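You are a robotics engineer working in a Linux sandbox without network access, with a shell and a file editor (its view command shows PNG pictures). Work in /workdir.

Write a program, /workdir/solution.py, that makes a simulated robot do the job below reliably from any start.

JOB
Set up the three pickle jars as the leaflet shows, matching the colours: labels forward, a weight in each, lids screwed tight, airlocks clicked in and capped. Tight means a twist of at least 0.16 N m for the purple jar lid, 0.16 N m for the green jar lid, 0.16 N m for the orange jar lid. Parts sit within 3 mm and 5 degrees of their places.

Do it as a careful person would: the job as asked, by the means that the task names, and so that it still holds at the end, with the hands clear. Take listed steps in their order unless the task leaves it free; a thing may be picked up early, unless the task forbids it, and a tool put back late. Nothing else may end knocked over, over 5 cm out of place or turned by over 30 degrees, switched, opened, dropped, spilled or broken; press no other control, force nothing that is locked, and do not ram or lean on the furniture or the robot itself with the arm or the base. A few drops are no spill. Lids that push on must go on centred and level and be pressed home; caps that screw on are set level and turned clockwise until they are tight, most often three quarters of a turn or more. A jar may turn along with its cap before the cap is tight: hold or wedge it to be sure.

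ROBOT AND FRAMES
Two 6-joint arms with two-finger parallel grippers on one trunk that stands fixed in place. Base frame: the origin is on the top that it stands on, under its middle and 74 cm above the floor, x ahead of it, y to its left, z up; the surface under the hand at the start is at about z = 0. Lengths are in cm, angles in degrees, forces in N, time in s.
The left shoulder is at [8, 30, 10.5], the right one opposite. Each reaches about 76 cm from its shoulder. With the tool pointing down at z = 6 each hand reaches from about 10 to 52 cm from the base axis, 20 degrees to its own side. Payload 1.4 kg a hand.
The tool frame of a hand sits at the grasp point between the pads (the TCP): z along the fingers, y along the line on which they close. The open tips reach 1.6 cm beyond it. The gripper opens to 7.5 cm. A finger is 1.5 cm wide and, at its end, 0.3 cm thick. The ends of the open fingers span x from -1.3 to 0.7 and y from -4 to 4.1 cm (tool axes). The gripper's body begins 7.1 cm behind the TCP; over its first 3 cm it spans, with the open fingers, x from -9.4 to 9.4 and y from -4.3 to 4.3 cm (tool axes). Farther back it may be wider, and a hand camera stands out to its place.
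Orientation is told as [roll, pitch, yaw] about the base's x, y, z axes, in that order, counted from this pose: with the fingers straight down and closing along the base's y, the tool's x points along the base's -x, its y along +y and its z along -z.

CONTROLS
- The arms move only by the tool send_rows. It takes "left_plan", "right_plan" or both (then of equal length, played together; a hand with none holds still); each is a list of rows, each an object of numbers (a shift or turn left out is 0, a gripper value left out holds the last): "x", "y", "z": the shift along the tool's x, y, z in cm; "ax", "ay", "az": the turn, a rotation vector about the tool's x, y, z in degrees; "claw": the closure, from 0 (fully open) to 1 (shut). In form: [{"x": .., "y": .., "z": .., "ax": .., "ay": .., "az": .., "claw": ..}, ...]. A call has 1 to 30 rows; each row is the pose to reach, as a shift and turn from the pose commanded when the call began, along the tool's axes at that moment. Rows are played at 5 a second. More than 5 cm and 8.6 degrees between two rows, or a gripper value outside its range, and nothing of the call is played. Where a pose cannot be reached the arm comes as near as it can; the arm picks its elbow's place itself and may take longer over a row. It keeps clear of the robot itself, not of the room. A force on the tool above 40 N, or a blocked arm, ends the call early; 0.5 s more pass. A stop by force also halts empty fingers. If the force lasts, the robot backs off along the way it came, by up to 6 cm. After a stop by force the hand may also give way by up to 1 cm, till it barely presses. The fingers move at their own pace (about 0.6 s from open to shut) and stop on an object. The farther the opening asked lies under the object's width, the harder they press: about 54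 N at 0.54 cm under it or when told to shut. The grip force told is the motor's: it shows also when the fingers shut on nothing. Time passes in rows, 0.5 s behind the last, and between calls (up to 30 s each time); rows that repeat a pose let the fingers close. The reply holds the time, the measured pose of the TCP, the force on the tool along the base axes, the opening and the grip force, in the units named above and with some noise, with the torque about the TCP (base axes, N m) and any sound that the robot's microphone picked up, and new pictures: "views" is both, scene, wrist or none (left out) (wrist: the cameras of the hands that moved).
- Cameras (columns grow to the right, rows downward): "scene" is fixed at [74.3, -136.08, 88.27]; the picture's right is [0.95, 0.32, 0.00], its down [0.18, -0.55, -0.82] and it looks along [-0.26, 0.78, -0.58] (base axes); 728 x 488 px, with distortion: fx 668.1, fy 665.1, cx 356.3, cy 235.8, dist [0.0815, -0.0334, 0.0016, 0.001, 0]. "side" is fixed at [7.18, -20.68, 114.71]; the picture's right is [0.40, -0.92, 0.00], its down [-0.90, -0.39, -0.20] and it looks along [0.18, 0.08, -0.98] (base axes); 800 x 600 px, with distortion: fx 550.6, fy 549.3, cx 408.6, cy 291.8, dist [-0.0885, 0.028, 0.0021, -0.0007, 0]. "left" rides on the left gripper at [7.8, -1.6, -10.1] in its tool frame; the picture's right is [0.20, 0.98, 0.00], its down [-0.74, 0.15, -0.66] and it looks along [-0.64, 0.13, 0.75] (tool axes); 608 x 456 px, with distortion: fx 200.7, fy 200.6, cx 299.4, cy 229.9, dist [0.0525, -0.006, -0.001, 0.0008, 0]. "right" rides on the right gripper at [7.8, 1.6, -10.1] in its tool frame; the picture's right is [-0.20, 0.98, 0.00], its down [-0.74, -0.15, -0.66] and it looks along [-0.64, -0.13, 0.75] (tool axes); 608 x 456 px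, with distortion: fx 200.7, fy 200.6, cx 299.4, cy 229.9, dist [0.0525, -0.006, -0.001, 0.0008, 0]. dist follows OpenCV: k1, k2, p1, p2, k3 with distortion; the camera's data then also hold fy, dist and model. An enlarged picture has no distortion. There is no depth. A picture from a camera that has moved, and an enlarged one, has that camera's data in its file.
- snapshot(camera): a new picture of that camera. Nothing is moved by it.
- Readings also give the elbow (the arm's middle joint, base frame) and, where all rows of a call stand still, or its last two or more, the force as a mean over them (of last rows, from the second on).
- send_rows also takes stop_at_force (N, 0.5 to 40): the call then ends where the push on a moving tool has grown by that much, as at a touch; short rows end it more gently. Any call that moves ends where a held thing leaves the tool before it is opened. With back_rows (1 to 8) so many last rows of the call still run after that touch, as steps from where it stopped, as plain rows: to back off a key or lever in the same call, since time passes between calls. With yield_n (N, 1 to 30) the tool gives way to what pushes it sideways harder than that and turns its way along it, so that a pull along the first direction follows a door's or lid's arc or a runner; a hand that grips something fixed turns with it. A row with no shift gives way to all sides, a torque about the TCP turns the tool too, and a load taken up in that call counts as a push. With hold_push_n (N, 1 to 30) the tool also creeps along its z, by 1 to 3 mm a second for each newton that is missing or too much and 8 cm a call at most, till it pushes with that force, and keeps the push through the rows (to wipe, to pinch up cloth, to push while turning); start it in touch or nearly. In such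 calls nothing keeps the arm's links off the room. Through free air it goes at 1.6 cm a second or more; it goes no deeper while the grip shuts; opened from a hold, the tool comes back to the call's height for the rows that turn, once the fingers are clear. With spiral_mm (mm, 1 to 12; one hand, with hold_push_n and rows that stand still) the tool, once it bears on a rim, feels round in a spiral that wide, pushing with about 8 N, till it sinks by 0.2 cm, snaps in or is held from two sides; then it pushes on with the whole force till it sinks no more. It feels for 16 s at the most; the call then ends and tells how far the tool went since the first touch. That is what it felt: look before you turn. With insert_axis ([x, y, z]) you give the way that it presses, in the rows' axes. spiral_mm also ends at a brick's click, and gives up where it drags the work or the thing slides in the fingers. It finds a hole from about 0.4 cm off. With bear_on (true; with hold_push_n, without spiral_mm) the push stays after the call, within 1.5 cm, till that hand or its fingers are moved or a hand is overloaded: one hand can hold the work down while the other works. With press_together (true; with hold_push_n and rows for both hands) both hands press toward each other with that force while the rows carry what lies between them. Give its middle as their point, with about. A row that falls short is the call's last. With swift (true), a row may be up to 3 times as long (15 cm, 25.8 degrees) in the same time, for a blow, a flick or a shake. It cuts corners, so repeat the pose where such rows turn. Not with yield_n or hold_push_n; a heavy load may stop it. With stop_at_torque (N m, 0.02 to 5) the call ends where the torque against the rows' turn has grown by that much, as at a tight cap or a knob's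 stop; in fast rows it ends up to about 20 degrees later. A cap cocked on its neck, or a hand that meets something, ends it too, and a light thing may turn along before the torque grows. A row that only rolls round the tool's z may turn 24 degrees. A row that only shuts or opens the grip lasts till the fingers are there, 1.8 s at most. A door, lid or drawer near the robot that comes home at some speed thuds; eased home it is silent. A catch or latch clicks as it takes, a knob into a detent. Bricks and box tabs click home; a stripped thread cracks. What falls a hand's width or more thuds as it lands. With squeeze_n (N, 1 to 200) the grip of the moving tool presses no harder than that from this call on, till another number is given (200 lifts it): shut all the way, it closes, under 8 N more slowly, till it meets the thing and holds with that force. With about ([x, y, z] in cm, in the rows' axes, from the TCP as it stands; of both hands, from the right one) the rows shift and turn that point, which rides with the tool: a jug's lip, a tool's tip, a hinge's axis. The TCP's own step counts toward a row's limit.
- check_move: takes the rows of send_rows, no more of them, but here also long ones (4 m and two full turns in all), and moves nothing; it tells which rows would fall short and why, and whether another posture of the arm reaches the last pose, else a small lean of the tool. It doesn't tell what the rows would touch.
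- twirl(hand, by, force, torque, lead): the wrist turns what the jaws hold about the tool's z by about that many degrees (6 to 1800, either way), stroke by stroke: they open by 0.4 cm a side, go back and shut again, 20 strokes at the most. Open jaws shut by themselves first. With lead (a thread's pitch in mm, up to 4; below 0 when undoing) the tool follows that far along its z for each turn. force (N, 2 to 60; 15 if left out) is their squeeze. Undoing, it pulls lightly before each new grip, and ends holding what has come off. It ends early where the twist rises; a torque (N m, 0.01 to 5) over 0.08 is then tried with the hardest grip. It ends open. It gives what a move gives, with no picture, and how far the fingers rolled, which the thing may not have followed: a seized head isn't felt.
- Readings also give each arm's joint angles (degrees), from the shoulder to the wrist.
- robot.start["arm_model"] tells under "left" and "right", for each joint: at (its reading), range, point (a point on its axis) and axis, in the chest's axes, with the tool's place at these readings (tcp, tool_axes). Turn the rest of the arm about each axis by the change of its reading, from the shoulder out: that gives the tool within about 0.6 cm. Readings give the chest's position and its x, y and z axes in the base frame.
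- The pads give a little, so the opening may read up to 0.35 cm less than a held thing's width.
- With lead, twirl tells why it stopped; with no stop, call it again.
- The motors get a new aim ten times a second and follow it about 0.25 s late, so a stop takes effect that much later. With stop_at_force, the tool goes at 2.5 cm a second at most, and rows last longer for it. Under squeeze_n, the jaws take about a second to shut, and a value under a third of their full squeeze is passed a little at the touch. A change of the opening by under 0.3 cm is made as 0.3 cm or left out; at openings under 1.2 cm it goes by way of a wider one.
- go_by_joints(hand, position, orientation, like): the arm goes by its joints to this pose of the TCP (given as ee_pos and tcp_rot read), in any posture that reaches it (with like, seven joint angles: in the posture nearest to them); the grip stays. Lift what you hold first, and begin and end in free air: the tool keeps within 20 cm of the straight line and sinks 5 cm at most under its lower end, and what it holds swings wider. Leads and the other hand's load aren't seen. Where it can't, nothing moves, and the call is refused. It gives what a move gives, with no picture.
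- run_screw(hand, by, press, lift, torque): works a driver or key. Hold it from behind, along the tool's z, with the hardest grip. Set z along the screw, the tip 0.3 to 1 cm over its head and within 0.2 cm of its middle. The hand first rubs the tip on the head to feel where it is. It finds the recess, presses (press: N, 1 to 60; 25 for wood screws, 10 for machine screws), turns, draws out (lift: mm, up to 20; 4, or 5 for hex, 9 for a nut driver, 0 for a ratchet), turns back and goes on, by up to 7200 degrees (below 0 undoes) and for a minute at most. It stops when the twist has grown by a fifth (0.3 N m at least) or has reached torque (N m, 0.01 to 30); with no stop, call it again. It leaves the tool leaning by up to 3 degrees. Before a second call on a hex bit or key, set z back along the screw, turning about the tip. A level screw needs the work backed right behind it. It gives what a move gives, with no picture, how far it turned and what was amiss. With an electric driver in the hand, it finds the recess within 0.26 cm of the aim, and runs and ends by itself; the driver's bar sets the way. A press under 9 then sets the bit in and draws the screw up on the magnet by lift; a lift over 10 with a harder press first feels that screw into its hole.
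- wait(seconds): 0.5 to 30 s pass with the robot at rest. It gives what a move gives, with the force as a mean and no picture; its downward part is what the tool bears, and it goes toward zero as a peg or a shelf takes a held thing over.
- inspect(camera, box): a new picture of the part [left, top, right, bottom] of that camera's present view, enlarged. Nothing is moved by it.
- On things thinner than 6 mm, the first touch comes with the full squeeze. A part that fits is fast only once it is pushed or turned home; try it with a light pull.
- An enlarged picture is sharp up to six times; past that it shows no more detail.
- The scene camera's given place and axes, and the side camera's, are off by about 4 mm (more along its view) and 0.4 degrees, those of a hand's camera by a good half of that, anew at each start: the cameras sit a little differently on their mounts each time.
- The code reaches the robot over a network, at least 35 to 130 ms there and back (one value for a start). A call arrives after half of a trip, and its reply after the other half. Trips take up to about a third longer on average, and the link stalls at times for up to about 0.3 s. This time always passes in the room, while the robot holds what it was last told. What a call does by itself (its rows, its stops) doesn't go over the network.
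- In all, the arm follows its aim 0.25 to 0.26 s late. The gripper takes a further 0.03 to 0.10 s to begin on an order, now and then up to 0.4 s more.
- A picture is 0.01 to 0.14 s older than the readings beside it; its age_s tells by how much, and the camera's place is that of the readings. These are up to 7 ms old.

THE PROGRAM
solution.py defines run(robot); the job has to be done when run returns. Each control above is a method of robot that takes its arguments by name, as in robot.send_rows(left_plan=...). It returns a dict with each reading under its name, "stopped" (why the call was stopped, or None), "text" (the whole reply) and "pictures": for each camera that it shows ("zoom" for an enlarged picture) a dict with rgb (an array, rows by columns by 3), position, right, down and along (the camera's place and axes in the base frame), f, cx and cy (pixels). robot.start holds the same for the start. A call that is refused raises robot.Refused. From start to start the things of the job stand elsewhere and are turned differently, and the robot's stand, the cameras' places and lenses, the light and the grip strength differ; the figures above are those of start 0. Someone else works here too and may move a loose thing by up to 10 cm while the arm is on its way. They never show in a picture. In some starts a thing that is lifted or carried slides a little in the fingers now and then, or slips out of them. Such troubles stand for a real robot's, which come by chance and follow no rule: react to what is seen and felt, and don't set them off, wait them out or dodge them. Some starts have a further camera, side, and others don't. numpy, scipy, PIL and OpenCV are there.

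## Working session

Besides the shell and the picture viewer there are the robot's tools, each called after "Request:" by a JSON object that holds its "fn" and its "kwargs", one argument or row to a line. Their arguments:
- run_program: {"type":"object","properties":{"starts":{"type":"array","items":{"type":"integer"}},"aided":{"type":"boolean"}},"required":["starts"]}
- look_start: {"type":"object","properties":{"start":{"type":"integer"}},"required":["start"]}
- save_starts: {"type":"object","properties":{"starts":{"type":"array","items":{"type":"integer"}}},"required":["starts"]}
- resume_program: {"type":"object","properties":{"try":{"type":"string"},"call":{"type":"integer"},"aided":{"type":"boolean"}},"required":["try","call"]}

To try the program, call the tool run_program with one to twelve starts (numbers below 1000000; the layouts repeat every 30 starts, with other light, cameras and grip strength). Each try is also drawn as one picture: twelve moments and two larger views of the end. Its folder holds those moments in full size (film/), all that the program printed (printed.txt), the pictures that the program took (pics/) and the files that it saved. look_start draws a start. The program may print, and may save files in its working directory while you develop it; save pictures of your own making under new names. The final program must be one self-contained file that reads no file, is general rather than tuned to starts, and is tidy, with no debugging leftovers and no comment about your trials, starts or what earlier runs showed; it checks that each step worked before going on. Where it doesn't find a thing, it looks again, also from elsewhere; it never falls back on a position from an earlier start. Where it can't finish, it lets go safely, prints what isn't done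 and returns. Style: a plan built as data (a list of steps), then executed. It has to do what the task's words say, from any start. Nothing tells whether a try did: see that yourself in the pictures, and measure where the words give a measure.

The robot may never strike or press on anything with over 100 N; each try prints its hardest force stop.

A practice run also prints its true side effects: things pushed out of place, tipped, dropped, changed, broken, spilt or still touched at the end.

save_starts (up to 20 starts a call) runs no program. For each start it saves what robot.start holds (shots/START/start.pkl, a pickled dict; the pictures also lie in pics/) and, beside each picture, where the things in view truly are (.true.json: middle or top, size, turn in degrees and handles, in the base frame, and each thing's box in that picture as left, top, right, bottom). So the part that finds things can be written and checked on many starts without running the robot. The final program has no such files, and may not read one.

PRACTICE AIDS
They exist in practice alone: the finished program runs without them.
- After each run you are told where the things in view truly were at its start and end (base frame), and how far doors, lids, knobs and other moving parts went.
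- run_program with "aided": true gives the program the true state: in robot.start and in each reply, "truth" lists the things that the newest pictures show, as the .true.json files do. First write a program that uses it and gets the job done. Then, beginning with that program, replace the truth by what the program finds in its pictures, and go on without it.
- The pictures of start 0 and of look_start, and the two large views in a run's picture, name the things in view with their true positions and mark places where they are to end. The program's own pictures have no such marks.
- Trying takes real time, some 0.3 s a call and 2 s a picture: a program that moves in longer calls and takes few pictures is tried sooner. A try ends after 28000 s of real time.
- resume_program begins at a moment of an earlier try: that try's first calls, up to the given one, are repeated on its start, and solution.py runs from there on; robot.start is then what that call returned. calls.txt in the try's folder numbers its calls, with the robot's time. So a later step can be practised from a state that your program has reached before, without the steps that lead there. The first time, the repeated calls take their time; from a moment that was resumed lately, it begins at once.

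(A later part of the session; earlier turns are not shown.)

```bash
cd /workdir/src; cat a_geometry.py b_robot.py c_things.py
```

```text
"""Set up three pickle jars in their rack: jars, weights, lids, airlocks, caps.

Lengths are in cm and angles in degrees. A pose is a 4 x 4 matrix in the base
frame; most functions also take stacks of poses.
"""
import collections
import contextlib
import functools
import itertools
import math
from dataclasses import dataclass, field

import cv2
import numpy as np
from scipy.spatial import ConvexHull
from scipy.spatial.transform import Rotation

X, Y, Z = np.eye(3)


class Trouble(Exception):
    """A step did not go as it should; the text says how."""


class NotFound(Trouble):
    """A whole search has not turned up all the parts."""


class Askew(Trouble):
    """The arm cannot make up for the way its load sits in the fingers."""


# ---------------------------------------------------------------- geometry

def norm(vector):
    return np.linalg.norm(vector, axis=-1)


def unit(vector):
    return vector / np.maximum(norm(vector), 1e-9)[..., None]


def ramp(value, zero, one):
    return np.clip((value - zero) / (one - zero), 0, 1)


def grid(*axes):
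    """All combinations of the axes' values, one to a row."""
    return np.stack(np.meshgrid(*axes, indexing='ij'), -1).reshape(-1, len(axes)).astype(float)


def frame(position=(0, 0, 0), turn=(0, 0, 0)):
    """The pose with this position and rotation vector."""
    position, turn = np.broadcast_arrays(np.asarray(position, float), np.asarray(turn, float))
    pose = np.zeros(turn.shape[:-1] + (4, 4))
    matrix = Rotation.from_rotvec(np.radians(turn).reshape(-1, 3)).as_matrix()
    pose[..., :3, :3] = matrix.reshape(turn.shape + (3,))
    pose[..., :3, 3] = position
    pose[..., 3, 3] = 1
    return pose


def spin(axis, angle):
    return frame(turn=np.multiply.outer(angle, axis))


def place(pose):
    return pose[..., :3, 3]


def turn_of(pose):
    turn = Rotation.from_matrix(pose[..., :3, :3].reshape(-1, 3, 3)).as_rotvec(degrees=True)
    return turn.reshape(pose.shape[:-2] + (3,))


def between(start, end):
    """Shift and turn from one pose to another, in the first one's axes."""
    step = np.linalg.inv(start) @ end
    return np.concatenate([place(step), turn_of(step)], -1)


def apply(pose, points):
    return points @ np.swapaxes(pose[..., :3, :3], -1, -2) + place(pose)[..., None, :]


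def to_local(pose, points):
    return (points - place(pose)) @ pose[:3, :3]


def moved(pose, shift):
    return frame(shift) @ pose


def turned(pose, turn, about):
    """The pose turned by a rotation vector of the base frame about a point."""
    return frame(about, turn) @ frame(-np.asarray(about)) @ pose


def swung(pose, angles):
    """The pose turned about the vertical through its origin."""
    return turned(pose, np.multiply.outer(angles, Z), place(pose))


def lean(pose):
    """The angle between the pose's z and the vertical."""
    return np.degrees(np.arccos(np.clip(pose[..., 2, 2], -1, 1)))


def righting(pose):
    """The smallest turn that makes the pose's z vertical."""
    return unit(np.cross(pose[..., :3, 2], Z)) * lean(pose)[..., None]


def bearing(vector):
    return np.degrees(np.arctan2(vector[..., 1], vector[..., 0]))


def wrapped(angle):
    return (angle + 180) % 360 - 180


def line(start, end, step=1.5, turn_step=5):
    """Poses along the straight way from start (left out) to end."""
    way = between(start, end)
    count = max(1, math.ceil(max(norm(way[:3]) / step, norm(way[3:]) / turn_step)))
    part = np.arange(1, count + 1)[:, None] / count
    return start @ frame(part * way[:3], part * way[3:])


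@dataclass
class Solid:
    """An obstacle: a box whose edges along z are rounded, at most to a cylinder."""
    pose: np.ndarray
    half: np.ndarray
    rounding: float = 0.0

    def at(self, pose):
        return Solid(pose @ self.pose, self.half, self.rounding)

    def distance(self, points):
        out = np.abs(to_local(self.pose, points)) - self.half
        side = norm(np.maximum(out[..., :2] + self.rounding, 0)) - self.rounding
        return np.hypot(np.maximum(side, 0), np.maximum(out[..., 2], 0))

    def points(self):
        """Points all over its walls."""
        around = np.linspace(0, 2 * np.pi, 16, endpoint=False) + np.pi / 16
        ways = np.c_[np.cos(around), np.sin(around)]
        rim = np.sign(ways) * (self.half[:2] - self.rounding) + self.rounding * ways
        levels = np.linspace(-self.half[2], self.half[2], 2 + int(self.half[2]))
        return apply(self.pose, np.vstack([np.c_[rim, np.full(16, z)] for z in levels]))


def block(half_x, half_y, low, high, rounding=0.0):
    return Solid(frame([0, 0, (low + high) / 2]), np.array([half_x, half_y, (high - low) / 2]), rounding)


def drum(radius, low, high):
    return block(radius, radius, low, high, radius)


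def clearance(balls, solids, enough=4.0):
    """The least gap between each set of balls (x, y, z, radius) and the solids."""
    flat = balls.reshape(-1, 4)
    gap = np.full(len(flat), float(enough))
    low, high = (flat[:, :3] - flat[:, 3:]).T.copy(), (flat[:, :3] + flat[:, 3:]).T.copy()
    for solid in solids:
        middle, size = place(solid.pose), np.abs(solid.pose[:3, :3]) @ solid.half + enough
        near = np.flatnonzero((low[0] < middle[0] + size[0]) & (high[0] > middle[0] - size[0])
                              & (low[1] < middle[1] + size[1]) & (high[1] > middle[1] - size[1])
                              & (low[2] < middle[2] + size[2]))
        if len(near):
            gap[near] = np.minimum(gap[near], solid.distance(flat[near, :3]) - flat[near, 3])
    return gap.reshape(balls.shape[:-1]).min(-1)


# ---------------------------------------------------------------- the robot's build

SHOULDER, UPPER_ARM, FOREARM, WRIST, HAND, TCP_OFFSET, ELBOW_BEND = 2.0, 26.4, 25.22, 7.4, 16.62, 4.4, 13.78
BASES = {'left': np.array([6, 30, 10.5]), 'right': np.array([6, -30, 10.5])}
JOINT_LOW = np.array([-148, -40, ELBOW_BEND + 15, -88, -80, -118])  # a straighter elbow makes the arm sway
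JOINT_HIGH = np.array([148, 118, 175, 88, 80, 118])
JOINT_GIVE = np.array([0.15, 0.15, 0.2, 4.8, 4.4, 4.4])  # degrees per N m
FULLY_OPEN = 7.5
FINGERS_DOWN = spin(Y, 180)

# Balls (x, y, z, radius) that cover upper arm, forearm and wrist, each in its link's frame.
LINK_BALLS = [np.array([(0, 0, z, 4.5) for z in (16, 21)] + [(0, 0, UPPER_ARM, 5.5)]),
              np.array([(0, 0, z, 3.8) for z in (6, 11, 16, 21, FOREARM)]),
              np.array([(-4, 0, 3, 3.6), (-6, 0, WRIST, 3.7), (-2, 0, WRIST, 3.6)])]
# The same for the gripper's motor, rails, camera stalk and camera, in the tool frame.
BODY_BALLS = np.array([(-4.4, 0, z, 3.2) for z in (-11, -14, -17)] + [(-8.4, 0, -10.3, 2.0)]
                      + [(x, y, -8.2, 1.1) for x in (-8.9, -6, -3.2, -0.4) for y in (-3.5, -1.2, 1.2, 3.5)]
                      + [(x, 0, -12, 1.0) for x in (0, 2, 4, 6)])
CAMERA_BALLS = {'left': (8.6, -1.7, -11, 1.7), 'right': (8.6, 1.7, -11, 1.7)}
# Cuts through a finger: z, the x of its sloped edge, its thickness. Its straight edge is at x = 0.7.
FINGER_CUTS = np.array([(1.6, -0.75, 0.3), (0.6, -1.7, 0.4), (-0.4, -2.6, 0.55), (-1.4, -3.5, 0.65),
                        (-2.6, -4.6, 1.1), (-3.8, -5.7, 1.6), (-4.8, -7.8, 2.0), (-5.9, -9.8, 2.4),
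                        (-7.2, -9.8, 2.4)])


def facing(azimuth, tilt, roll=0):
    """The tool's orientation with level pads and the fingers tilted from straight down toward an azimuth."""
    return spin(Z, azimuth) @ spin(-Y, tilt) @ FINGERS_DOWN @ spin(Z, roll)


def links(hand, joints):
    """The poses of upper arm, forearm, wrist and tool."""
    q = np.moveaxis(joints, -1, 0)[..., None]
    upper = frame(BASES[hand], q[0] * Z) @ frame(SHOULDER * X, q[1] * Y)
    fore = upper @ frame(UPPER_ARM * Z, (q[2] - ELBOW_BEND) * Y)
    wrist = fore @ frame(FOREARM * Z, (q[3] + ELBOW_BEND) * Y)
    tool = wrist @ frame(WRIST * Z, q[4] * X) @ spin(Z, q[5][..., 0]) @ frame([TCP_OFFSET, 0, HAND])
    return upper, fore, wrist, tool


def forward(hand, joints):
    return links(hand, joints)[-1]


def backward(hand, tool, straightest=ELBOW_BEND):
    """The joint angles for a tool pose; a pose that is too far is drawn in toward the shoulder."""
    centre = place(tool) - tool[..., :3, :3] @ [TCP_OFFSET, 0, HAND] - BASES[hand]
    heading = bearing(centre)
    axes = spin(-Z, heading) @ tool
    side = np.arcsin(np.clip(-axes[..., 1, 2], -1, 1))
    pitch = np.arctan2(axes[..., 0, 2], axes[..., 2, 2]) % (2 * np.pi)
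    roll = np.arctan2(axes[..., 1, 0], axes[..., 1, 1])
    out = norm(centre[..., :2]) - SHOULDER - WRIST * np.sin(pitch)
    up = centre[..., 2] - WRIST * np.cos(pitch)
    stretch = (out ** 2 + up ** 2 - UPPER_ARM ** 2 - FOREARM ** 2) / (2 * UPPER_ARM * FOREARM)
    bend = np.arccos(np.clip(stretch, -1, math.cos(math.radians(straightest - ELBOW_BEND))))
    shoulder = np.arctan2(out, up) - np.arctan2(FOREARM * np.sin(bend), UPPER_ARM + FOREARM * np.cos(bend))
    joints = np.degrees(np.stack([np.radians(heading), shoulder, bend, pitch - shoulder - bend, side, roll], -1))
    return joints + [0, 0, ELBOW_BEND, -ELBOW_BEND, 0, 0]


def strained(hand, joints, force):
    """The pose to command so that the soft joints stay where they are while the fingertips exert a force."""
    tips = place(forward(hand, joints + np.vstack([np.zeros(6), 1e-3 * np.eye(6)])) @ frame(Z))
    levers = (tips[1:] - tips[0]) / math.radians(1e-3) / 100
    return forward(hand, joints + JOINT_GIVE * (levers @ force))


def finger_points(opening):
    """Points on the two fingers, in the tool frame."""
    one = np.array([(x, opening / 2 + y, z) for z, edge, thick in FINGER_CUTS
                    for x, y in ((0.7, 0), (0.7, thick), (edge, 0), (edge, thick), (edge / 2, thick))])
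    return one, one * [1, -1, 1]


def hand_balls(hand, opening):
    fingers = np.vstack(finger_points(opening))
    return np.vstack([np.c_[fingers, np.zeros(len(fingers))], BODY_BALLS, CAMERA_BALLS[hand]])


def carried(pose, balls):
    points = apply(pose, balls[:, :3])
    return np.concatenate([points, np.broadcast_to(balls[:, 3:], points.shape[:-1] + (1,))], -1)


def arm_balls(hand, joints):
    return np.concatenate([carried(*pair) for pair in zip(links(hand, joints), LINK_BALLS)], -2)


# The mast, which leans back, and the arms' pedestals with their plates.
ROBOT_SOLIDS = [drum(4.8, 0, 6), drum(3.2, 0, 90), drum(2.2, 0, 62).at(frame(6 * Z, -18 * Y))] + [
    solid.at(frame(base * [1, 1, 0])) for base in BASES.values() for solid in (drum(5.2, 0, 14), block(3.8, 10.2, 0, 1.2))]


def joint_errors(joints, errors):
    """How far the joints truly stand from their readings: an offset each, and a sag under the arm's weight."""
    q = np.radians(np.moveaxis(joints, -1, 0))
    pitch = q[1] + q[2] + q[3]
    hand = np.sin(pitch) * (0.6 + 0.4 * np.cos(q[4]))
    elbow = np.sin(q[1] + q[2] - math.radians(ELBOW_BEND)) + 0.3 * hand
    none = np.zeros_like(pitch)
    loads = np.stack([none, np.sin(q[1]) + 0.6 * elbow - 1, elbow - 1, hand, np.cos(pitch) * np.sin(q[4]),
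                      np.sin(pitch) * np.sin(q[5])], -1)
    return errors[..., :6] + errors[..., 6:12] * loads


# The spread of these errors, and of the shift and turn of the hand's camera on its mount.
ERROR_SPREAD = [0.7, 0.7, 0.9, 2.8, 2.8, 2.8] + [0.01, 0.5, 0.8, 1.2, 0.8, 0.6] + [0.28] * 3 + [0.25] * 3


# ---------------------------------------------------------------- the things

COLOURS = ('purple', 'green', 'orange')
PARTS = ('jar', 'weight', 'lid', 'airlock', 'cap')
ROUND = ('weight', 'lid', 'cap')
POCKETS = (-10.0, 0.0, 10.0)
POCKET_FLOOR, RACK_TOP = 0.8, 2.5


def rings(*cuts):
    """Points on circles (radius, z) about the z axis."""
    around = np.linspace(0, 2 * np.pi, 48, endpoint=False)
    return np.vstack([np.c_[r * np.cos(around), r * np.sin(around), np.full(48, z)] for r, z in cuts])


def slab(xs, ys, zs):
    """Points along the long edges of a box."""
    return grid(np.linspace(*xs, 16), ys, zs)


def rounded_square(half, rounding, zs):
    return np.vstack([rings(*((rounding, z) for z in zs)) + corner
                      for corner in grid((-1, 1), (-1, 1), (0,)) * (half - rounding)])


@dataclass
class Shape:
    """A kind of thing. Its origin is the middle of its foot (an airlock's tip), with z up when it is fitted."""
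    solids: list  # what it fills
    pieces: list  # convex pieces whose outlines show in a picture: (points, how the inside looks)
    middle: float = 0.0  # z of its middle
    grip_z: float = 0.0  # z at which the fingers take it
    grip_width: float = 0.0
    seat: float = 0.0  # z of its origin over the table when it is fitted
    entry: float = 0.0  # how far above its seat it begins to go in
    period: float = 1.0  # the least turn about z after which its outline is the same
    tilts: tuple = (0,)  # the leans at which it can rest on the table, the usual one first


LABEL = grid((-1.85, 1.85), (-2.8,), (3.22, 4.96))  # the white field on a jar's front
FACES = spin(Z, np.arange(0, 360, 90))
BOARD = frame([0, -9.5, 0], [-29, 0, 0])
SHAPES = {
    'jar': Shape([block(2.8, 2.8, 0, 7.2, 0.5), drum(2.8, 0, 7.2), drum(2.55, 7.2, 9.4)],
                 [(rounded_square(2.6, 0.7, (0.3, 6.35)), 'pickles'), (rounded_square(2.8, 0.75, (0, 6.8)), 'glass'),
                  (rings((2.5, 7.6), (2.5, 9.4)), 'glass'), *((label, 'label') for label in apply(FACES, LABEL))],
                 4.0, 4.8, 5.6, POCKET_FLOOR, 1.7, period=90, tilts=(0, 90)),
    'weight': Shape([drum(1.9, 0, 0.9), drum(0.8, 0.9, 2.45)],
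                    [(rings((1.75, 0), (1.9, 0.15), (1.9, 0.75), (1.75, 0.9)), 'pale'),
                     (rings((0.78, 2.0), (0.8, 2.2), (0.62, 2.45)), 'knob')],
                    1.0, 2.0, 1.6, 7.2, 3.0, tilts=(0, 127)),
    'lid': Shape([drum(2.95, 0, 1.8), drum(1.0, 1.8, 2.4)],
                 [(rings((2.94, 0), (2.95, 1.83)), 'paint'), (rings((2.95, 1.83)), 'top'),
                  (rings((0.99, 1.83), (0.97, 2.4)), 'dark'), (rings((2.62, 0)), 'cavity')],
                 1.2, 1.35, 5.8, 8.8, 1.4, tilts=(0, 90, 180)),
    'airlock': Shape([drum(0.45, 0, 0.9), drum(0.9, 0.9, 1.7), drum(1.5, 1.7, 6.7)],
                     [(rings((0.28, 0), (0.42, 0.35), (0.42, 0.72)), 'plastic'), (rings((0.78, 0.9), (0.78, 1.5)), 'plastic'),
                      (rings((0.78, 1.5), (1.48, 2.3), (1.48, 3.1)), 'plastic'), (rings((0.8, 3.1), (0.8, 5.4)), 'plastic'),
                      (rings((1.48, 4.55), (1.48, 4.7)), 'thin plastic'), (rings((1.48, 3.1), (1.48, 6.7)), 'glass')],
                     3.35, 4.2, 2.96, 10.3, 0.9, tilts=(90,)),
    'cap': Shape([drum(1.9, 0, 1.6)],
                 [(rings((1.88, 0), (1.88, 1.5), (1.8, 1.6)), 'pale'), (rings((1.82, 1.58)), 'bright'),
                  (rings((1.6, 0)), 'cavity')], 0.8, 1.35, 3.76, 15.7, 1.3, tilts=(0, 90, 180)),
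    'rack': Shape([block(15, 4.5, 0, RACK_TOP), block(17.5, 1.3, 0, 0.3), block(16.8, 0.5, 0, 0.5)],
                  [(slab((-15, 15), (side * 2.9, side * 4.5), (0, RACK_TOP)), 'wood') for side in (-1, 1)]
                  + [(slab((-14.8, 14.8), (-3, 3), (0, RACK_TOP)), 'wood')]
                  + [(slab((x - 3.08, x + 3.08), (-3.08, 3.08), (RACK_TOP,)), 'hollow') for x in POCKETS],
                  1.2, period=180),
    'stand': Shape([block(9.5, 2.2, 0, 1.8), *(drum(2.2, 0, 1.8).at(frame(x * X)) for x in range(-6, 7, 3))],
                   [(slab((-9.5, 9.5), (-2.2, 2.2), (0, 1.8)), 'wood')], 0.9, 1.35, 4.4, period=180),
    'leaflet': Shape([Solid(BOARD @ frame([0, 5, 15]), np.array([21, 5, 15.5]))],
                     [(apply(BOARD, slab((-21, 21), (0,), (0, 30.4))), 'bright')], 13.0, period=360),
}


@dataclass(eq=False)
class Thing:
    kind: str
    colour: str
    pose: np.ndarray
    pocket: str = None  # the colour of the jar that it has been fitted to
    labels: np.ndarray = field(default_factory=lambda: np.zeros(4))  # the evidence for a label on each of a jar's faces
    turned: float = 0.0  # how far a lid has been screwed on
    clicked: bool = False

    def __str__(self):
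        return f'{self.colour or ""} {self.kind}'.strip()

    @property
    def shape(self):
        return SHAPES[self.kind]

    @property
    def middle(self):
        return place(self.pose) + self.shape.middle * self.pose[:3, 2]

    @property
    def loose(self):
        return self.kind in (*PARTS, 'stand') and not self.pocket

    @property
    def upset(self):
        return self.kind != 'airlock' and lean(self.pose) > 60

    def solids(self, pose=None):
        return [solid.at(self.pose if pose is None else pose) for solid in self.shape.solids]

    def points(self, pose=None):
        return np.vstack([solid.points() for solid in self.solids(pose)])


def stance(kind, tilt):
    """The pose of a thing that leans so on the table, with its middle over the origin."""
    shape = SHAPES[kind]
    pose = spin(Y, -tilt) @ frame(-shape.middle * Z)
    return moved(pose, -min(apply(pose, points)[:, 2].min() for points, _ in shape.pieces) * Z)


def solids_of(things):
    return [solid for thing in things for solid in thing.solids()]
```

```bash
cd /workdir/src; cat f_arm.py h_bench.py
```

```text
# ---------------------------------------------------------------- driving an arm

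GENTLE = 9.0  # the force at which a careful move stops
LIGHT = 6.0  # a squeeze under which the pads give way before a jar tips


def rows_to(start, aims):
    return [dict(zip(('x', 'y', 'z', 'ax', 'ay', 'az'), map(float, row))) for row in between(start, np.array(aims))]


def read_pose(reply, hand):
    pose = frame(reply[f'{hand}_ee_pos'])
    pose[:3, :3] = Rotation.from_euler('xyz', reply[f'{hand}_tcp_rot'], degrees=True).as_matrix()
    return pose @ FINGERS_DOWN


def white_balance(rgb):
    """Channel gains that make the picture's pale parts neutral."""
    pixels = rgb[::3, ::3].reshape(-1, 3) + 1.0
    pixels = pixels[(pixels.max(1) > 60) & (pixels.max(1) < 235)]
    gains = np.ones(3)
    for spread in (0.3, 0.15, 0.08):
        even = pixels * gains
        pale = even[np.ptp(even, axis=1) < spread * even.max(1)]
        if len(pale) > 100:
            gains /= np.median(pale / pale.mean(1, keepdims=True), 0)
    return gains


def zoom_box(view, points, margin=8):
    """The part of a picture, with the picture's proportions, that holds these points."""
    pixels = np.clip(view.pixel(points), 0, view.size)
    share = np.clip(((np.ptp(pixels, axis=0) + 2 * margin) / view.size).max(), 0.17, 1)
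    corner = np.clip((pixels.min(0) + pixels.max(0) - share * view.size) / 2, 0, (1 - share) * view.size)
    return [int(value) for value in (*corner, *(corner + share * view.size))]


class FixedCamera:
    def __init__(self, robot, name):
        self.robot, self.name = robot, name
        self.picture = robot.start['pictures'][name]
        self.balance = white_balance(self.picture['rgb'])
        self.pose = camera_pose(self.picture)

    def look(self, points=None):
        """A view; if points are given, enlarged to their part of the picture."""
        if points is None:
            picture = self.robot.snapshot(camera=self.name)['pictures'][self.name]
        else:
            box = zoom_box(View(self.picture, self.pose, self.balance), points)
            picture = self.robot.inspect(camera=self.name, box=box)['pictures']['zoom']
        return View(picture, self.pose, self.balance)


class Arm:
    """One arm. Its methods take and give true tool poses; its reading is what the motors tell."""

    def __init__(self, robot, hand, calibration):
        self.robot, self.hand, self.calibration = robot, hand, calibration
        self.take(robot.start)
        self.picture = robot.start['pictures'][hand]
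        self.balance = white_balance(self.picture['rgb'])
        calibration.mounts[hand] = np.linalg.inv(self.reading) @ camera_pose(self.picture)
        self.held = None
        self.hold = self.first_hold = None  # the held thing's pose in the tool frame: now, and when it was gripped
        self.calibrated = False
        self.snaps = 0  # how many have been heard
        self.shunned = []  # tool poses from which something has gone wrong

    def take(self, reply):
        self.reading = read_pose(reply, self.hand)
        self.opening = reply[f'{self.hand}_grip_width']
        self.force = np.array(reply[f'{self.hand}_contact_force'])
        self.gripping = reply[f'{self.hand}_finger_force'] > 3

    @property
    def tool(self):
        return self.calibration.tool(self.hand, self.reading)

    @property
    def joints(self):
        return backward(self.hand, self.reading)

    @property
    def camera(self):
        return self.calibration.camera(self.hand, self.reading)

    @property
    def load(self):
        """The pose of the held thing."""
        return self.tool @ self.hold

    def pushing(self, force):
        """Options that keep a push straight down through a call."""
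        return {'hold_push_n': force, 'insert_axis': (-self.reading[2, :3]).tolist()}

    def send(self, rows, **options):
        """Play rows. Returns why they were stopped, or None."""
        reply = self.robot.send_rows(**{f'{self.hand}_plan': rows}, **options)
        self.take(reply)
        self.snaps += 'snap' in reply['text'].partition('heard:')[2].partition('\n')[0]
        return reply['stopped'] or ('a pose is out of reach' if 'out of reach' in reply['text'] else None)

    def follow(self, tools, **options):
        """Go through these poses. Returns why the arm stopped short, or None."""
        joints = self.calibration.joints(self.hand, tools, JOINT_LOW[2] + 3)
        aims = forward(self.hand, np.clip(joints, 1.5 - JOINT_HIGH, JOINT_HIGH - 1.5))
        stopped = None
        while len(aims) and not stopped:
            aims = np.concatenate([line(*pair, 4, 8) for pair in zip([self.reading, *aims], aims)])
            stopped = self.send(rows_to(self.reading, aims[:30]), **options)
            aims = aims[30:]
        return stopped

    def move(self, tool, step=1.0, **options):
        return self.follow(line(self.tool, tool, step), **options)

    def settle(self, tool, tolerance):
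        """Go gently to a pose close by, and correct until the readings agree with it."""
        stops = 0
        for _ in range(7):
            way, off = between(self.tool, tool), place(tool) - place(self.tool)
            if stops == 3 or norm(off[:2]) < tolerance and abs(off[2]) < max(tolerance, 0.15) and norm(way[3:]) < 1:
                break
            share = max(0.5, 1 - 0.12 / max(norm(off), 0.01))
            stops += bool(self.move(self.tool @ frame(share * way[:3], way[3:]), 0.5, stop_at_force=GENTLE))
            self.check_load()
        if norm(place(tool) - place(self.tool)) > tolerance + 0.3:
            raise Trouble(f'the {self.hand} hand is held back')

    def press(self, force):
        self.send([{}] * 6, **self.pushing(force))

    def bear_down(self, most):
        """Press straight down, ever harder, until there is a snap or the force is most; then ease off."""
        start, joints, snaps = self.reading, self.joints, self.snaps
        aim = start
        for force in np.arange(4, 1.8 * most, 2.5):
            aim, before = strained(self.hand, joints, -force * Z), aim
            if self.send(rows_to(before, [aim] * 3)):
                return
            if self.snaps > snaps or self.force[2] > most:
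                break
        self.send(rows_to(aim, line(aim, start, 0.3, 1.0)[-30:]))

    def withdraw(self, way):
        """Move off by a shift, also after a push that has left the arm strained."""
        goal = moved(self.tool, way)
        if not self.move(goal) and norm(place(self.tool) - place(goal)) > 0.4:
            self.move(goal)

    def set_opening(self, width):
        if abs(self.opening - width) > 0.15:
            rows = [{'claw': float(np.clip(1 - width / FULLY_OPEN, 0, 1))}] * 2
            self.send(rows, **({'squeeze_n': 40} if width < self.opening else {}))

    def squeeze(self, force):
        self.send([{'claw': 1.0}] * 3, squeeze_n=force)

    def release(self, width):
        """Open from a slack grip, so that a tipped jar settles softly: a jolt would shift the weight in it."""
        self.squeeze(1)
        self.set_opening(width)

    def grip(self, thing, squeeze, width=None):
        """Shut the fingers, and check that they stop at the thing's width."""
        self.send([{'claw': 1.0}] * 5, squeeze_n=squeeze)
        if abs(self.opening + 0.1 - (width or thing.shape.grip_width)) > 0.4:
            raise Trouble(f'the fingers did not close on the {thing}')

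    @property
    def has_lost_load(self):
        return self.held is not None and self.opening < 0.6 * self.held.shape.grip_width

    def check_load(self):
        if self.has_lost_load:
            raise Trouble(f'the {self.held} has slipped out of the fingers')

    def look(self, points=None):
        """A view from the hand's camera; if points are given, enlarged to their part of the picture."""
        if points is None:
            picture = self.robot.snapshot(camera=self.hand)['pictures'][self.hand]
        else:
            whole = View(self.picture, self.camera, self.balance)
            picture = self.robot.inspect(camera=self.hand, box=zoom_box(whole, points))['pictures']['zoom']
        self.reading = camera_pose(picture) @ np.linalg.inv(self.calibration.mounts[self.hand])
        return View(picture, self.camera, self.balance)

    def screens(self):
        """Convex point sets that make up the arm."""
        upper, fore, wrist, _ = links(self.hand, backward(self.hand, self.tool))
        hand = (*finger_points(self.opening), grid((-9.8, 0.5), (-4.4, 4.4), (-7.2, -9.3)), rings((3, -9), (3, -19)) - 4.4 * X)
        return [apply(self.tool, points) for points in hand] + [
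            apply(wrist, grid((-9, 3), (-3, 3), (-2, 10))), apply(fore, rings((3.5, -3), (3.5, FOREARM + 3))),
            apply(upper, rings((4, -3), (4, UPPER_ARM + 3))), BASES[self.hand] + rings((5, -10.5), (5, 3))]


# ---------------------------------------------------------------- the work top: what is where, and getting about

PARKING = 20
# The quality of a fit from which a thing counts as seen where it is expected.
SEEN = {'jar': 0.33, 'weight': 0.5, 'lid': 0.42, 'airlock': 0.3, 'cap': 0.45, 'rack': 0.45, 'stand': 0.55, 'leaflet': 0.6}

# Convex point sets that make up the robot's mast: foot, strut, neck and head.
MAST = [rings((4.6, 0), (4.6, 5), (3.2, 9)), np.vstack([rings((1.7, 6)), rings((1.9, 54)) - 15.7 * X]),
        np.vstack([rings((2, 54)) - 15.7 * X, rings((2, 64)) - 13 * X]), grid((-13.5, -8.5), (-5.5, 5.5), (62.5, 68))]


def parked(hand, outward):
    """The tool's pose with the arm drawn in and turned so far away from the other."""
    return forward(hand, np.array([outward if hand == 'left' else -outward, -20, 100, 75, 0, 0.0]))


def fence_round(points, margin):
    """Walls at a margin round points of the table."""
    corners = cv2.convexHull(np.float32(points[:, :2]))
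    corners = np.pad(cv2.approxPolyDP(corners, 3, True)[:, 0], ((0, 0), (0, 1)))
    return [block(200, 20, 0, 100).at(frame(corner, bearing(onward - corner) * Z) @ frame(-(20 + margin) * Y))
            for corner, onward in zip(corners, np.roll(corners, -1, 0))]


class Bench:
    def __init__(self, robot):
        self.robot = robot
        self.calibration = Calibration({})
        self.arms = {hand: Arm(robot, hand, self.calibration) for hand in BASES}
        self.things = []
        self.walls = []
        self.unseen = []  # solids that stand in for things not found yet
        self.random = np.random.default_rng(0)

    def find(self, kind, colour=None):
        return [thing for thing in self.things if thing.kind == kind and colour in (None, thing.colour)]

    def besides(self, *things):
        return [other for other in self.things if other not in things]

    def other(self, arm):
        return next(other for other in self.arms.values() if other is not arm)

    def arm_for(self, point):
        """The arm that best takes a look at a point."""
        return min(self.arms.values(), key=lambda arm: norm(point - BASES[arm.hand]) + 25 * (not arm.calibrated))

    def fence_in(self):
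        """The room's walls are not measured: the arms stay over the part of the table in use, and before the leaflet's back."""
        middles = np.array([thing.middle for thing in self.things])
        rack, (leaflet,) = self.calibration.rack(), self.find('leaflet')
        rack = rack @ spin(Z, 180 * (to_local(rack, leaflet.middle)[1] < 0))
        known, depth = [middles], to_local(rack, middles)[:, 1].max() + 11
        for hand, base in BASES.items():
            tools = np.array([read_pose(self.robot.start, hand), parked(hand, PARKING)])
            known += [base + rings((9, 0)), *(place(tool) + rings((5, 0)) for tool in tools)]
            balls = np.vstack([*arm_balls(hand, backward(hand, tools)), *carried(tools, hand_balls(hand, FULLY_OPEN))])
            depth = max(depth, (to_local(rack, balls[:, :3])[:, 1] + balls[:, 3]).max() + 0.5)
        self.walls = [*fence_round(np.vstack(known), 13), block(200, 20, 0, 100).at(rack @ frame((depth + 20) * Y))]

    def solids(self, arm, things=None):
        """All that an arm has to keep clear of: as it is now, or among the given things with the other arm parked."""
        other = self.other(arm)
        tool = other.tool if things is None else parked(other.hand, PARKING)
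        balls = np.vstack([arm_balls(other.hand, backward(other.hand, tool)), carried(tool, np.array([(-1, 0, -8, 11.0)])),
                           (*BASES[other.hand], 8.2)])
        return (ROBOT_SOLIDS + self.walls + self.unseen + [drum(radius, -radius, radius).at(frame(middle)) for *middle, radius in balls]
                + solids_of(self.besides(arm.held) if things is None else things))

    def travel(self, arm, goal):
        way = route(arm, goal, self.solids(arm), self.random)
        if way is None:
            arm.shunned.append(goal)
            raise Trouble(f'the {arm.hand} arm has no clear way')
        stopped = arm.follow(way)
        arm.check_load()
        for tolerance in (0.3, 1.0):
            if not stopped and tolerance < norm(place(arm.tool) - place(goal)) < 3:
                stopped = arm.move(goal)
        if stopped or norm(place(arm.tool) - place(goal)) > 1.5:
            arm.shunned.append(goal)
            raise Trouble(f'the {arm.hand} arm did not get there: {stopped}')

    def rise(self, arm):
        """Lift the tool over all that stands near it."""
        near = [thing.points() for thing in self.besides(arm.held) if thing.kind in PARTS and norm(thing.middle - place(arm.tool)) < 15]
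        height = max([9.6] + [points[:, 2].max() for points in near]) + 3 + 5 * (arm.held is not None) - place(arm.tool)[2]
        if height > 0:
            arm.follow(within_limits(arm, line(arm.tool, moved(arm.tool, height * Z))))

    def park(self, arm, outward=PARKING):
        if norm(place(arm.tool) - place(parked(arm.hand, outward))) > 3:
            self.travel(arm, parked(arm.hand, outward))

    def engage(self, arm):
        """Get an arm ready for work: the other one out of the way, and its own errors known."""
        self.park(self.other(arm))
        if not arm.calibrated:
            self.calibrate(arm)

    def viewpoint(self, arm, point, distance, azimuth, tilt):
        """A tool pose with a clear view of a point, about so far ahead of the fingers and pointing about so."""
        heading = bearing(point - BASES[arm.hand])
        azimuths, tilts, distances = grid(heading + np.arange(-120, 121, 15), np.arange(-10, 71, 10),
                                          distance * np.array([1, 0.7, 1.4, 2])).T
        tools = frame(point) @ facing(azimuths, tilts) @ frame(-distances[:, None] * Z)
        solids = self.solids(arm)
        least = 1.5 if arm.calibrated else 3.5
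        cost = hardship(arm, tools, arm.opening, solids, least=least, easy=least + 1.5)
        cost += np.abs(wrapped(azimuths - azimuth)) / 25 + np.abs(tilts - tilt) / 15 + 2 * np.abs(np.log(distances / distance))
        able = np.flatnonzero(np.isfinite(cost))
        if not len(able):
            raise Trouble(f'the {arm.hand} arm cannot get a view of it')
        eyes = place(tools[able] @ self.calibration.mounts[arm.hand])
        rays = point + np.linspace(0.05, 1, 20)[:, None] * (eyes[:, None] - point)
        others = [solid for solid in solids if solid.distance(point) > 1.0]
        cost[able] += 5 * ramp(clearance(np.pad(rays, ((0, 0), (0, 0), (0, 1))), others), 2, 0)
        return tools[cost.argmin()]

    def face(self, arm, point, distance, azimuth=None, tilt=30):
        """Bring an arm's camera to a view of a point, by default from the side of the arm's base."""
        azimuth = bearing(point - BASES[arm.hand]) if azimuth is None else azimuth
        self.travel(arm, self.viewpoint(arm, point, distance, azimuth, tilt))

    def screens(self, thing):
        """All that may hide a thing."""
        screens = MAST + [screen for arm in self.arms.values() for screen in arm.screens()]
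        for arm in self.arms.values():
            if arm.held:
                arm.held.pose = arm.load
        for other in self.besides(thing):
            below = thing.pocket and other.pocket == thing.pocket and other.shape.seat < thing.shape.seat
            if not below and (other.kind not in ('rack', 'stand') or thing.kind == 'stand'):
                points = other.points()
                if other.kind == 'leaflet':
                    points = points[points[:, 2] > 4]
                screens.append(np.maximum(points, [-np.inf, -np.inf, RACK_TOP]) if other.pocket else points)
        return screens

    def view(self, eye, thing, points=None):
        """A view of a thing from an arm or a fixed camera; if points are given, enlarged to their part of the picture."""
        view = eye.look(points)
        view.screens = self.screens(thing)
        return view

    def sight_rack(self, arm):
        """The rack's pose as the arm has to aim at it from here, or None; each sighting improves the calibration."""
        rack, = self.find('rack')
        view = self.view(arm, rack)
        local = self.calibration.learn(arm.hand, arm.reading, view, rack)
        rack.pose = self.calibration.rack()
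        return local

    def calibrate(self, arm):
        """Look at the rack with the wrist in many postures."""
        rack, = self.find('rack')
        sightings = 0
        for along, distance, azimuth, tilt in ((0, 20, 0, 35), (0, 16, -60, 25), (-6, 12, -90, 45), (6, 12, -20, 55),
                                               (-5, 12, 0, 10), (6, 12, 50, 45), (0, 16, 90, 25), (0, 14, 20, 20)):
            point = place(rack.pose @ frame([along, 0, 2]))
            self.face(arm, point, distance, bearing(point - BASES[arm.hand]) + azimuth, tilt)
            sightings += self.sight_rack(arm) is not None
        if sightings < 4:
            raise Trouble(f'the {arm.hand} hand camera does not make out the rack')
        arm.calibrated = True

    def measure(self, eye, thing, doubt=1.0):
        """Measure a thing that lies within a few times doubt of where it was. Returns its pose as it is seen, or None."""
        middle, points = thing.middle, thing.points()
        view = self.view(eye, thing, points + 1.5 * doubt * np.sign(points - middle))
        turns = doubt * np.linspace(-36, 36, 7) if thing.shape.period > 1 or lean(thing.pose) > 30 else np.zeros(1)
        poses = spread(turned(thing.pose, np.outer(turns, Z), middle), grid(*2 * [doubt * np.linspace(-2.5, 2.5, 15)], (0,)))
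        found = best_of([fit_resting(view, thing, thing.pose, doubt), locate(view, thing, poses, 3, 0.8 * doubt)])
        if found.quality < SEEN[thing.kind] or found.in_sight < 0.25:
            return None
        if thing.kind == 'jar':
            note_labels(view, thing, found)
        if not thing.pocket:
            thing.pose = found.pose
            thing.pose = moved(found.pose, (middle - thing.middle) * Z)
        return found.pose

    def measure_held(self, arm):
        """Measure how the held part sits in the fingers. True if it is seen there."""
        arm.check_load()
        thing = arm.held
        thing.pose = arm.load
        if thing.kind not in PARTS:
            return False
        view = arm.look(thing.points() + np.sign(thing.points() - thing.middle))
        view.screens = arm.screens()[:4]
        found = fit_held(view, thing, arm.tool, arm.hold, arm.first_hold)
        if found.quality < SEEN[thing.kind]:
            return False
        hold = np.linalg.inv(arm.tool) @ found.pose
        if thing.kind == 'jar':
            note_labels(view, thing, found)
            if max(found.by_piece[-4:]) < 0.5 and (found.quality < 0.55 or slide(arm.hold, hold)[0] < 0.8):
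                return False
        thing.pose, arm.hold = found.pose, hold
        return True
```

```bash
cd /workdir/src; cat g_planning.py
```

```text
# ---------------------------------------------------------------- planning

AZIMUTHS = np.arange(0, 360, 10.0)
REGRASP_COST = 3.0
RISE = {'jar': 7.0, 'weight': 4.5, 'lid': 4.0, 'airlock': 4.5, 'cap': 4.0, 'stand': 4.0}
PLAY = {'jar': 1.9, 'weight': 2.0, 'lid': 1.7, 'airlock': 1.55, 'cap': 1.65, 'stand': 1.8}  # between open fingers
# The z at which the fingers take a part that has fallen over: from the side of its top, and of its foot.
UPSET_GRIP_Z = {'jar': (4.2, 4.2), 'weight': (0.45, 0.45), 'lid': (1.1, 0.6), 'cap': (1.1, 0.3)}
# Where a finger hooks a thing to drag it: how far behind its middle, how high, and how far the tip goes beyond.
HOOKS = {'weight': (0.7, 2.45, 1.0), 'lid': (0.97, 2.4, 1.0), 'airlock': (0.5, 2.9, 1.8), 'cap': (1.88, 1.6, 1.0)}


def grasps(thing):
    """The tool poses that can hold a thing, in the thing's frame, and how little each is liked."""
    if thing.upset:
        tilts, rolls = grid(np.r_[23:162:4], (0, 180)).T
        pads = frame(np.outer(np.where(tilts < 90, *UPSET_GRIP_Z[thing.kind]), Z)) @ facing(180, tilts, rolls)
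        return pads @ frame(-Z), np.zeros(len(pads))
    if thing.kind == 'airlock':
        azimuths, tilts, rolls = grid((180,), np.r_[19:162:7], (0, 180)).T
    else:
        sides = {'jar': (0, 90, 180, 270), 'stand': (0, 180)}.get(thing.kind, (0,))
        azimuths, tilts, rolls = grid(sides, np.r_[{'jar': 10, 'weight': 5}.get(thing.kind, -20):46:5, 48, 51], (0,)).T
    liking = 0.025 * np.abs(tilts - {'jar': 20, 'weight': 25, 'airlock': 70}.get(thing.kind, 15))
    pads = frame(thing.shape.grip_z * Z) @ facing(azimuths, tilts, rolls)
    if thing.kind == 'airlock':
        azimuths, rolls = grid(np.r_[135:226:15], (-90, 90)).T
        pads = np.concatenate([pads, frame(thing.shape.middle * Z) @ facing(azimuths, 90, rolls)])
        liking = np.r_[liking, 5 + 0.025 * np.abs(azimuths - 180)]
    return pads @ frame(-Z), liking


def width_for(thing, grasp):
    """A thing's width between the pads. These may also hold an airlock from end to end, and a weight by its disc."""
    endwise, by_disc = np.abs(grasp[..., 2, 1]) > 0.7, (thing.kind == 'weight') & (place(grasp @ frame(Z))[..., 2] < 1)
    return np.select([endwise, by_disc], [2 * thing.shape.middle, 3.8], thing.shape.grip_width)


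def opening_for(thing, grasp):
    return np.minimum(width_for(thing, grasp) + PLAY[thing.kind], FULLY_OPEN)


def blindness(thing):
    """The extra cost of each grasp for fitting a part: in the hand, a jar is measured by its label."""
    return 12 * (grasps(thing)[0][:, 1, 0] > -0.3) * (thing.kind == 'jar')


def likenesses(thing, pose):
    """The pose and those that look the same."""
    if thing.kind in ('jar', 'stand'):
        return pose[None]
    if not 45 < lean(pose) < 135:
        return pose @ spin(Z, AZIMUTHS)
    return pose @ spin(Z, bearing(pose[2, :2]) + np.arange(-24, 25, 6))


def resting(thing, spots, yaws, tilt=None):
    """The poses, by spot and yaw, of a thing that leans so (by default: about as now) with its middle over the spots."""
    if tilt is None:
        tilt = min(thing.shape.tilts, key=lambda tilt: abs(tilt - lean(thing.pose)))
    return frame(np.pad(spots, ((0, 0), (0, 1)))[:, None], np.outer(yaws, Z)) @ stance(thing.kind, tilt)


def as_balls(points):
    return np.concatenate([points, np.zeros(points.shape[:-1] + (1,))], -1)


def room_round(thing, poses, solids):
    return clearance(as_balls(apply(poses, thing.points(np.eye(4)))), solids)


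def hardship(arm, tools, opening, solids, least=0.35, easy=2.0):
    """How awkward each tool pose is: 0 with room all round, infinite out of reach or nearer than least to anything."""
    stack = tools.reshape(-1, 4, 4)
    if not len(stack):
        return np.zeros(0)
    joints = arm.calibration.joints(arm.hand, stack)
    room = np.minimum(joints - JOINT_LOW, JOINT_HIGH - joints).min(-1)
    cost = np.where(room > min(14 * least, 5), 1.5 * ramp(room, 15, 0) + np.abs(joints[:, 4:]) @ [0.005, 0.003], np.inf)
    for shunned in arm.shunned:
        cost += 2 * (norm(place(stack) - place(shunned)) < 8) * ramp(norm(stack[:, :3, :3] - shunned[:3, :3]).max(1), 0.5, 0)
    able = np.flatnonzero(np.isfinite(cost))
    for some in np.array_split(able, 1 + len(able) // 400) if len(able) else ():
        gap = least_gap(arm, stack[some], joints[some], opening, solids, None, easy)
        cost[some] += np.where(gap < least, np.inf, 4 * ramp(gap, easy, 0) ** 2)
    return cost.reshape(tools.shape[:-2])


def least_gap(arm, tools, joints, opening, solids, load, enough):
    """The gap that arm, hand and load leave. The fingertips may come closer to the table than the rest."""
    own = hand_balls(arm.hand, opening)
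    hand = carried(tools, own if load is None else np.vstack([own, as_balls(load)]))
    balls = np.concatenate([hand, arm_balls(arm.hand, joints)], 1)
    over_table = balls[..., 2] - balls[..., 3]
    over_table[:, np.flatnonzero(own[:, 2] > 0)] *= 3
    from_upper_arm = apply(np.linalg.inv(links(arm.hand, joints)[0]), hand[..., :3])
    from_upper_arm[..., 2] -= np.clip(from_upper_arm[..., 2], 0, UPPER_ARM)
    return np.min([clearance(balls, solids, enough), over_table.min(1),
                   (norm(from_upper_arm) - hand[..., 3] - 4.5).min(1)], 0)


def grasp_costs(arm, thing, poses, solids):
    """How awkward it is to come down on a thing at each of these poses with each grasp."""
    holds, liking = grasps(thing)
    tools = poses[:, None] @ holds
    cost = np.zeros(tools.shape[:2]) + liking + (0 if arm.calibrated else 1.5)
    openings = opening_for(thing, holds)
    for share, opening in itertools.product((0, 1, 0.5), np.unique(openings)):
        able = np.isfinite(cost) & (openings == opening)
        raised = moved(tools[able], share * RISE[thing.kind] * Z)
        cost[able] += hardship(arm, raised, opening, solids) * (1 if share == 0 else 0.3)
    return cost


def placing_costs(arm, thing, poses, solids):
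    """The same for bringing the thing there, which takes room for the thing itself."""
    room = room_round(thing, poses, solids)
    return grasp_costs(arm, thing, poses, solids) + np.where(room < 0.3, np.inf, 3 * ramp(room, 3.5, 0))[:, None]


def taking_cost(thing, solids):
    return min(grasp_costs(arm, thing, likenesses(thing, thing.pose), solids[arm]).min() for arm in solids)


def onward_costs(thing, rests, parking, ending):
    """For each resting pose, the cost of going on from it or from one that looks the same."""
    onward = np.min([(parking[arm] + ending[arm].min(0)).min(1) for arm in parking], 0).reshape(rests.shape[:2])
    if thing.kind in ROUND and abs(thing.pose[2, 2]) > 0.9:
        onward[:] = onward.min(1, keepdims=True)
    return onward.ravel()


@dataclass
class Move:
    """Taking a thing up at one pose and bringing it to another."""
    arm: Arm
    start: np.ndarray
    grasp: np.ndarray
    end: np.ndarray
    cost: float  # of this move and of those that have to follow
    final: bool

    @property
    def tools(self):
        return np.array([self.start, self.end]) @ self.grasp


def cheapest_move(thing, goals, extras, rests, solids):
    """The first move of the easiest way to one of the goals, by way of up to two resting poses; or None.

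    There are extra costs by goal and grasp, and each arm has its own solids.
    """
    holds, _ = grasps(thing)
    starts = likenesses(thing, thing.pose)
    taking = {arm: grasp_costs(arm, thing, starts, solids[arm]) for arm in solids}
    if not any(np.isfinite(costs).any() for costs in taking.values()):
        return None

    def best(ends, costs, final):
        totals = {arm: taking[arm].min(0) + costs[arm].min(0) for arm in solids}
        arm = min(solids, key=lambda arm: totals[arm].min())
        hold = totals[arm].argmin()
        return Move(arm, starts[taking[arm][:, hold].argmin()], holds[hold], ends[costs[arm][:, hold].argmin()],
                    totals[arm][hold], final)

    ending = {arm: placing_costs(arm, thing, goals, solids[arm]) + extras for arm in solids}
    move = best(goals, ending, True)
    least = sum(min(costs.min() for costs in both.values()) for both in (taking, ending))
    if move.cost > least + REGRASP_COST and len(rests):
        parking = {arm: placing_costs(arm, thing, rests.reshape(-1, 4, 4), solids[arm]) for arm in solids}
        for _ in range(2):
            onward = onward_costs(thing, rests, parking, ending) + REGRASP_COST
            ending = {arm: parking[arm] + onward[:, None] for arm in solids}
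            move = min(move, best(rests.reshape(-1, 4, 4), ending, False), key=lambda move: move.cost)
    return move if np.isfinite(move.cost) else None


@dataclass
class Drag:
    """Pulling a thing along the table with the back of a shut finger."""
    arm: Arm
    hook: np.ndarray  # the tool's pose, counted from the spot under the thing's middle
    pull: np.ndarray  # the finger's way in one stroke
    gain: np.ndarray  # the thing's way in one stroke
    tools: np.ndarray  # on the thing, raised over it, and along the stroke
    cost: float


def hooks(thing, heading):
    """Tool poses that hook a thing's far edge or bear on its top, counted from the spot under its middle.

    With them come their costs, and the finger's and the thing's way in one stroke.
    """
    behind, height, beyond = HOOKS[thing.kind]
    out = spin(Z, heading)[:3, 0]
    contact, pull, gain = behind * out, -4 * out, -3.3 * out
    if thing.kind == 'airlock':
        axis = unit(thing.pose[:3, 2] * [1, 1, 0])
        if abs(axis @ out) > 0.85:
            contact, beyond = axis * (3.35 if axis @ out > 0 else -1.05), 1.0
        else:
            contact, pull, gain = contact + axis, -3 * out, -1.7 * unit(out - axis * (axis @ out))
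    tilts, rolls, hooked = grid((50, 56, 62, 66, 70, 73), (-90, 90), (1, 0)).T
    offsets = np.outer(np.sign(rolls) * (0.3 + 0.115 * beyond * hooked), Y) + np.outer(beyond * hooked - 1.6, Z)
    tools = frame(np.outer(hooked, contact) + height * Z) @ facing(heading, tilts, rolls) @ frame(offsets)
    return tools, 0.03 * tilts + 8 * (1 - hooked), pull, gain


def cheapest_drag(thing, solids):
    """The first stroke of the easiest drag toward a place where the thing can be taken up; or None."""
    if thing.kind not in HOOKS or thing.upset or np.isfinite(taking_cost(thing, solids)):
        return None
    drags, spot = [], thing.middle * [1, 1, 0]
    for arm, turn in itertools.product(solids, range(-60, 61, 10)):
        way = spot - BASES[arm.hand]
        choices, costs, pull, gain = hooks(thing, bearing(way) + turn)
        tools = moved(choices[:, None], spot + 0.4 * Z + np.outer((0, 0, 0.5, 1), pull))
        tools[:, 1] = turned(tools[:, 1], np.degrees(3.1) * np.cross(way, Z) / norm(way) ** 2, BASES[arm.hand])
        raised = [solid.at(frame(1.8 * Z)) for solid in solids[arm]]  # the stretched arm sags
        costs += hardship(arm, tools, 0, raised, least=0.2) @ [1, 0.3, 0.15, 0.15]
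        if np.isfinite(costs.min()):
            poses = moved(thing.pose, np.outer(np.arange(1, 9), gain))
            free = np.minimum.accumulate(room_round(thing, poses, solids[arm])) > 0.3
            taking = [grasp_costs(arm, thing, likenesses(thing, pose), solids[arm]).min() for pose in poses[free]]
            nearer = norm(way) - norm(way + gain)
            onward = np.min(taking + np.arange(len(taking)), initial=30 - 3 * nearer if free[0] and nearer > 0.5 else np.inf)
            drags.append(Drag(arm, choices[costs.argmin()], pull, gain, tools[costs.argmin()], costs.min() + onward))
    return min((drag for drag in drags if np.isfinite(drag.cost)), key=lambda drag: drag.cost, default=None)


def within_limits(arm, tools):
    """The poses, or those near them that the arm can take."""
    joints = np.clip(arm.calibration.joints(arm.hand, tools, JOINT_LOW[2] + 3), JOINT_LOW + 3, JOINT_HIGH - 3)
    return arm.calibration.tool(arm.hand, forward(arm.hand, joints))


def sweep(arm, start, end, parts):
    """Poses between two, swinging round the arm's base and about the vertical, so that a load stays upright."""
    ends = moved(np.array([start, end]), -BASES[arm.hand])
    headings = bearing(place(ends))
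    ends = spin(-Z, headings) @ ends
    twists = wrapped(bearing(ends[:, :3, 1]) - 90)
    first, last = spin(-Z, twists) @ frame(-place(ends)) @ ends
    share = np.c_[1 - parts, parts]
    tools = frame(share @ place(ends), np.outer(share @ twists, Z)) @ first @ frame(turn=np.outer(parts, between(first, last)[3:]))
    return moved(spin(Z, share @ headings) @ tools, BASES[arm.hand])


def leg(arm, start, end):
    """Poses from one to another: in a sweep if there is a load and the joints allow, else straight by the joints."""
    first, last = backward(arm.hand, start), backward(arm.hand, end)
    count = math.ceil(max(np.abs(last - first).max() / 5, norm(place(end) - place(start)) / 2, 1))
    for _ in range(2):
        parts = np.linspace(0, 1, count + 1)
        tools = forward(arm.hand, np.linspace(first, last, count + 1))
        if arm.held:
            swept = sweep(arm, start, end, parts)
            joints = arm.calibration.joints(arm.hand, swept[1:-1])
            if ((joints > JOINT_LOW + 2) & (joints < JOINT_HIGH - 2)).all() and (np.abs(np.diff(joints, axis=0)) < 20).all():
                tools = swept
        steps = between(tools[:-1], tools[1:])
        count = math.ceil(count * max(norm(steps[:, :3]).max() / 2.8, norm(steps[:, 3:]).max() / 7, 1))
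    return tools[1:]


def route(arm, goal, solids, random):
    """The best of several ways from where the tool is to a goal, or None."""
    start = arm.tool
    load = arm.held.points(arm.hold) if arm.held else None

    def gaps(tools):
        return least_gap(arm, tools, backward(arm.hand, tools), arm.opening, solids, load, 3.0)

    def rate(*stops):
        """By how much a way through these poses comes too near to anything, its cost, and its poses."""
        tools = np.concatenate([leg(arm, *pair) for pair in zip(stops, stops[1:])])
        gap = gaps(tools)
        if gap.min() < min(0.8, end_gaps.min() - 0.2) or (gap < 0).sum() > 2:
            return np.inf, np.inf, tools
        cost = 0.03 * len(tools) + 0.5 * (ramp(gap, 3, 0) ** 2).sum()
        if arm.held:
            leaning = lean(tools @ arm.hold).max() - lean(ends @ arm.hold).max()
            cost += 0.1 * place(tools)[:, 2].max() + 0.05 * leaning
            if arm.held.kind == 'jar' and leaning > 12:
                return np.inf, np.inf, tools
        wanted = np.minimum(1.5, (end_gaps + 0.25 * norm(place(tools)[:, None] - place(ends))).min(1) - 0.15)
        return np.maximum(wanted - gap, 0).sum(), cost, tools

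    def above(tool, z):
        return within_limits(arm, moved(tool, max(0, z - place(tool)[2]) * Z))

    def beside(tool):
        tilted = tool @ spin(Y, 0 if arm.held and arm.held.kind == 'jar' else random.normal(0, 8))
        return within_limits(arm, moved(swung(tilted, random.normal(0, 15)), random.normal(3 * Z, random.uniform(2, 8))))

    ends = np.array([start, goal])
    end_gaps, height = gaps(ends), place(ends)[:, 2].max()
    ways = [rate(start, goal)] + [rate(start, above(start, height + more), above(goal, height + more), goal)
                                  for more in (0.5, 3, 6, 10, 15, 22)]
    trees = [[[start]], [[goal]]]  # the clear ways that have been found from either end
    for count in range(600):
        if min(way[0] for way in ways) <= 0.01 * count:
            break
        own, others = trees[count % 2], trees[1 - count % 2]
        path = own[random.integers(len(own))]
        path = path + [beside(path[-1])]
        if rate(*path[-2:])[0] < 0.1 + 0.005 * count:
            own.append(path)
            stops = path + others[random.integers(len(others))][::-1]
            ways.append(rate(*(stops[::-1] if count % 2 else stops)))
    _, cost, tools = min(ways, key=lambda way: 10 * way[0] + way[1])
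    return tools if np.isfinite(cost) else None
```

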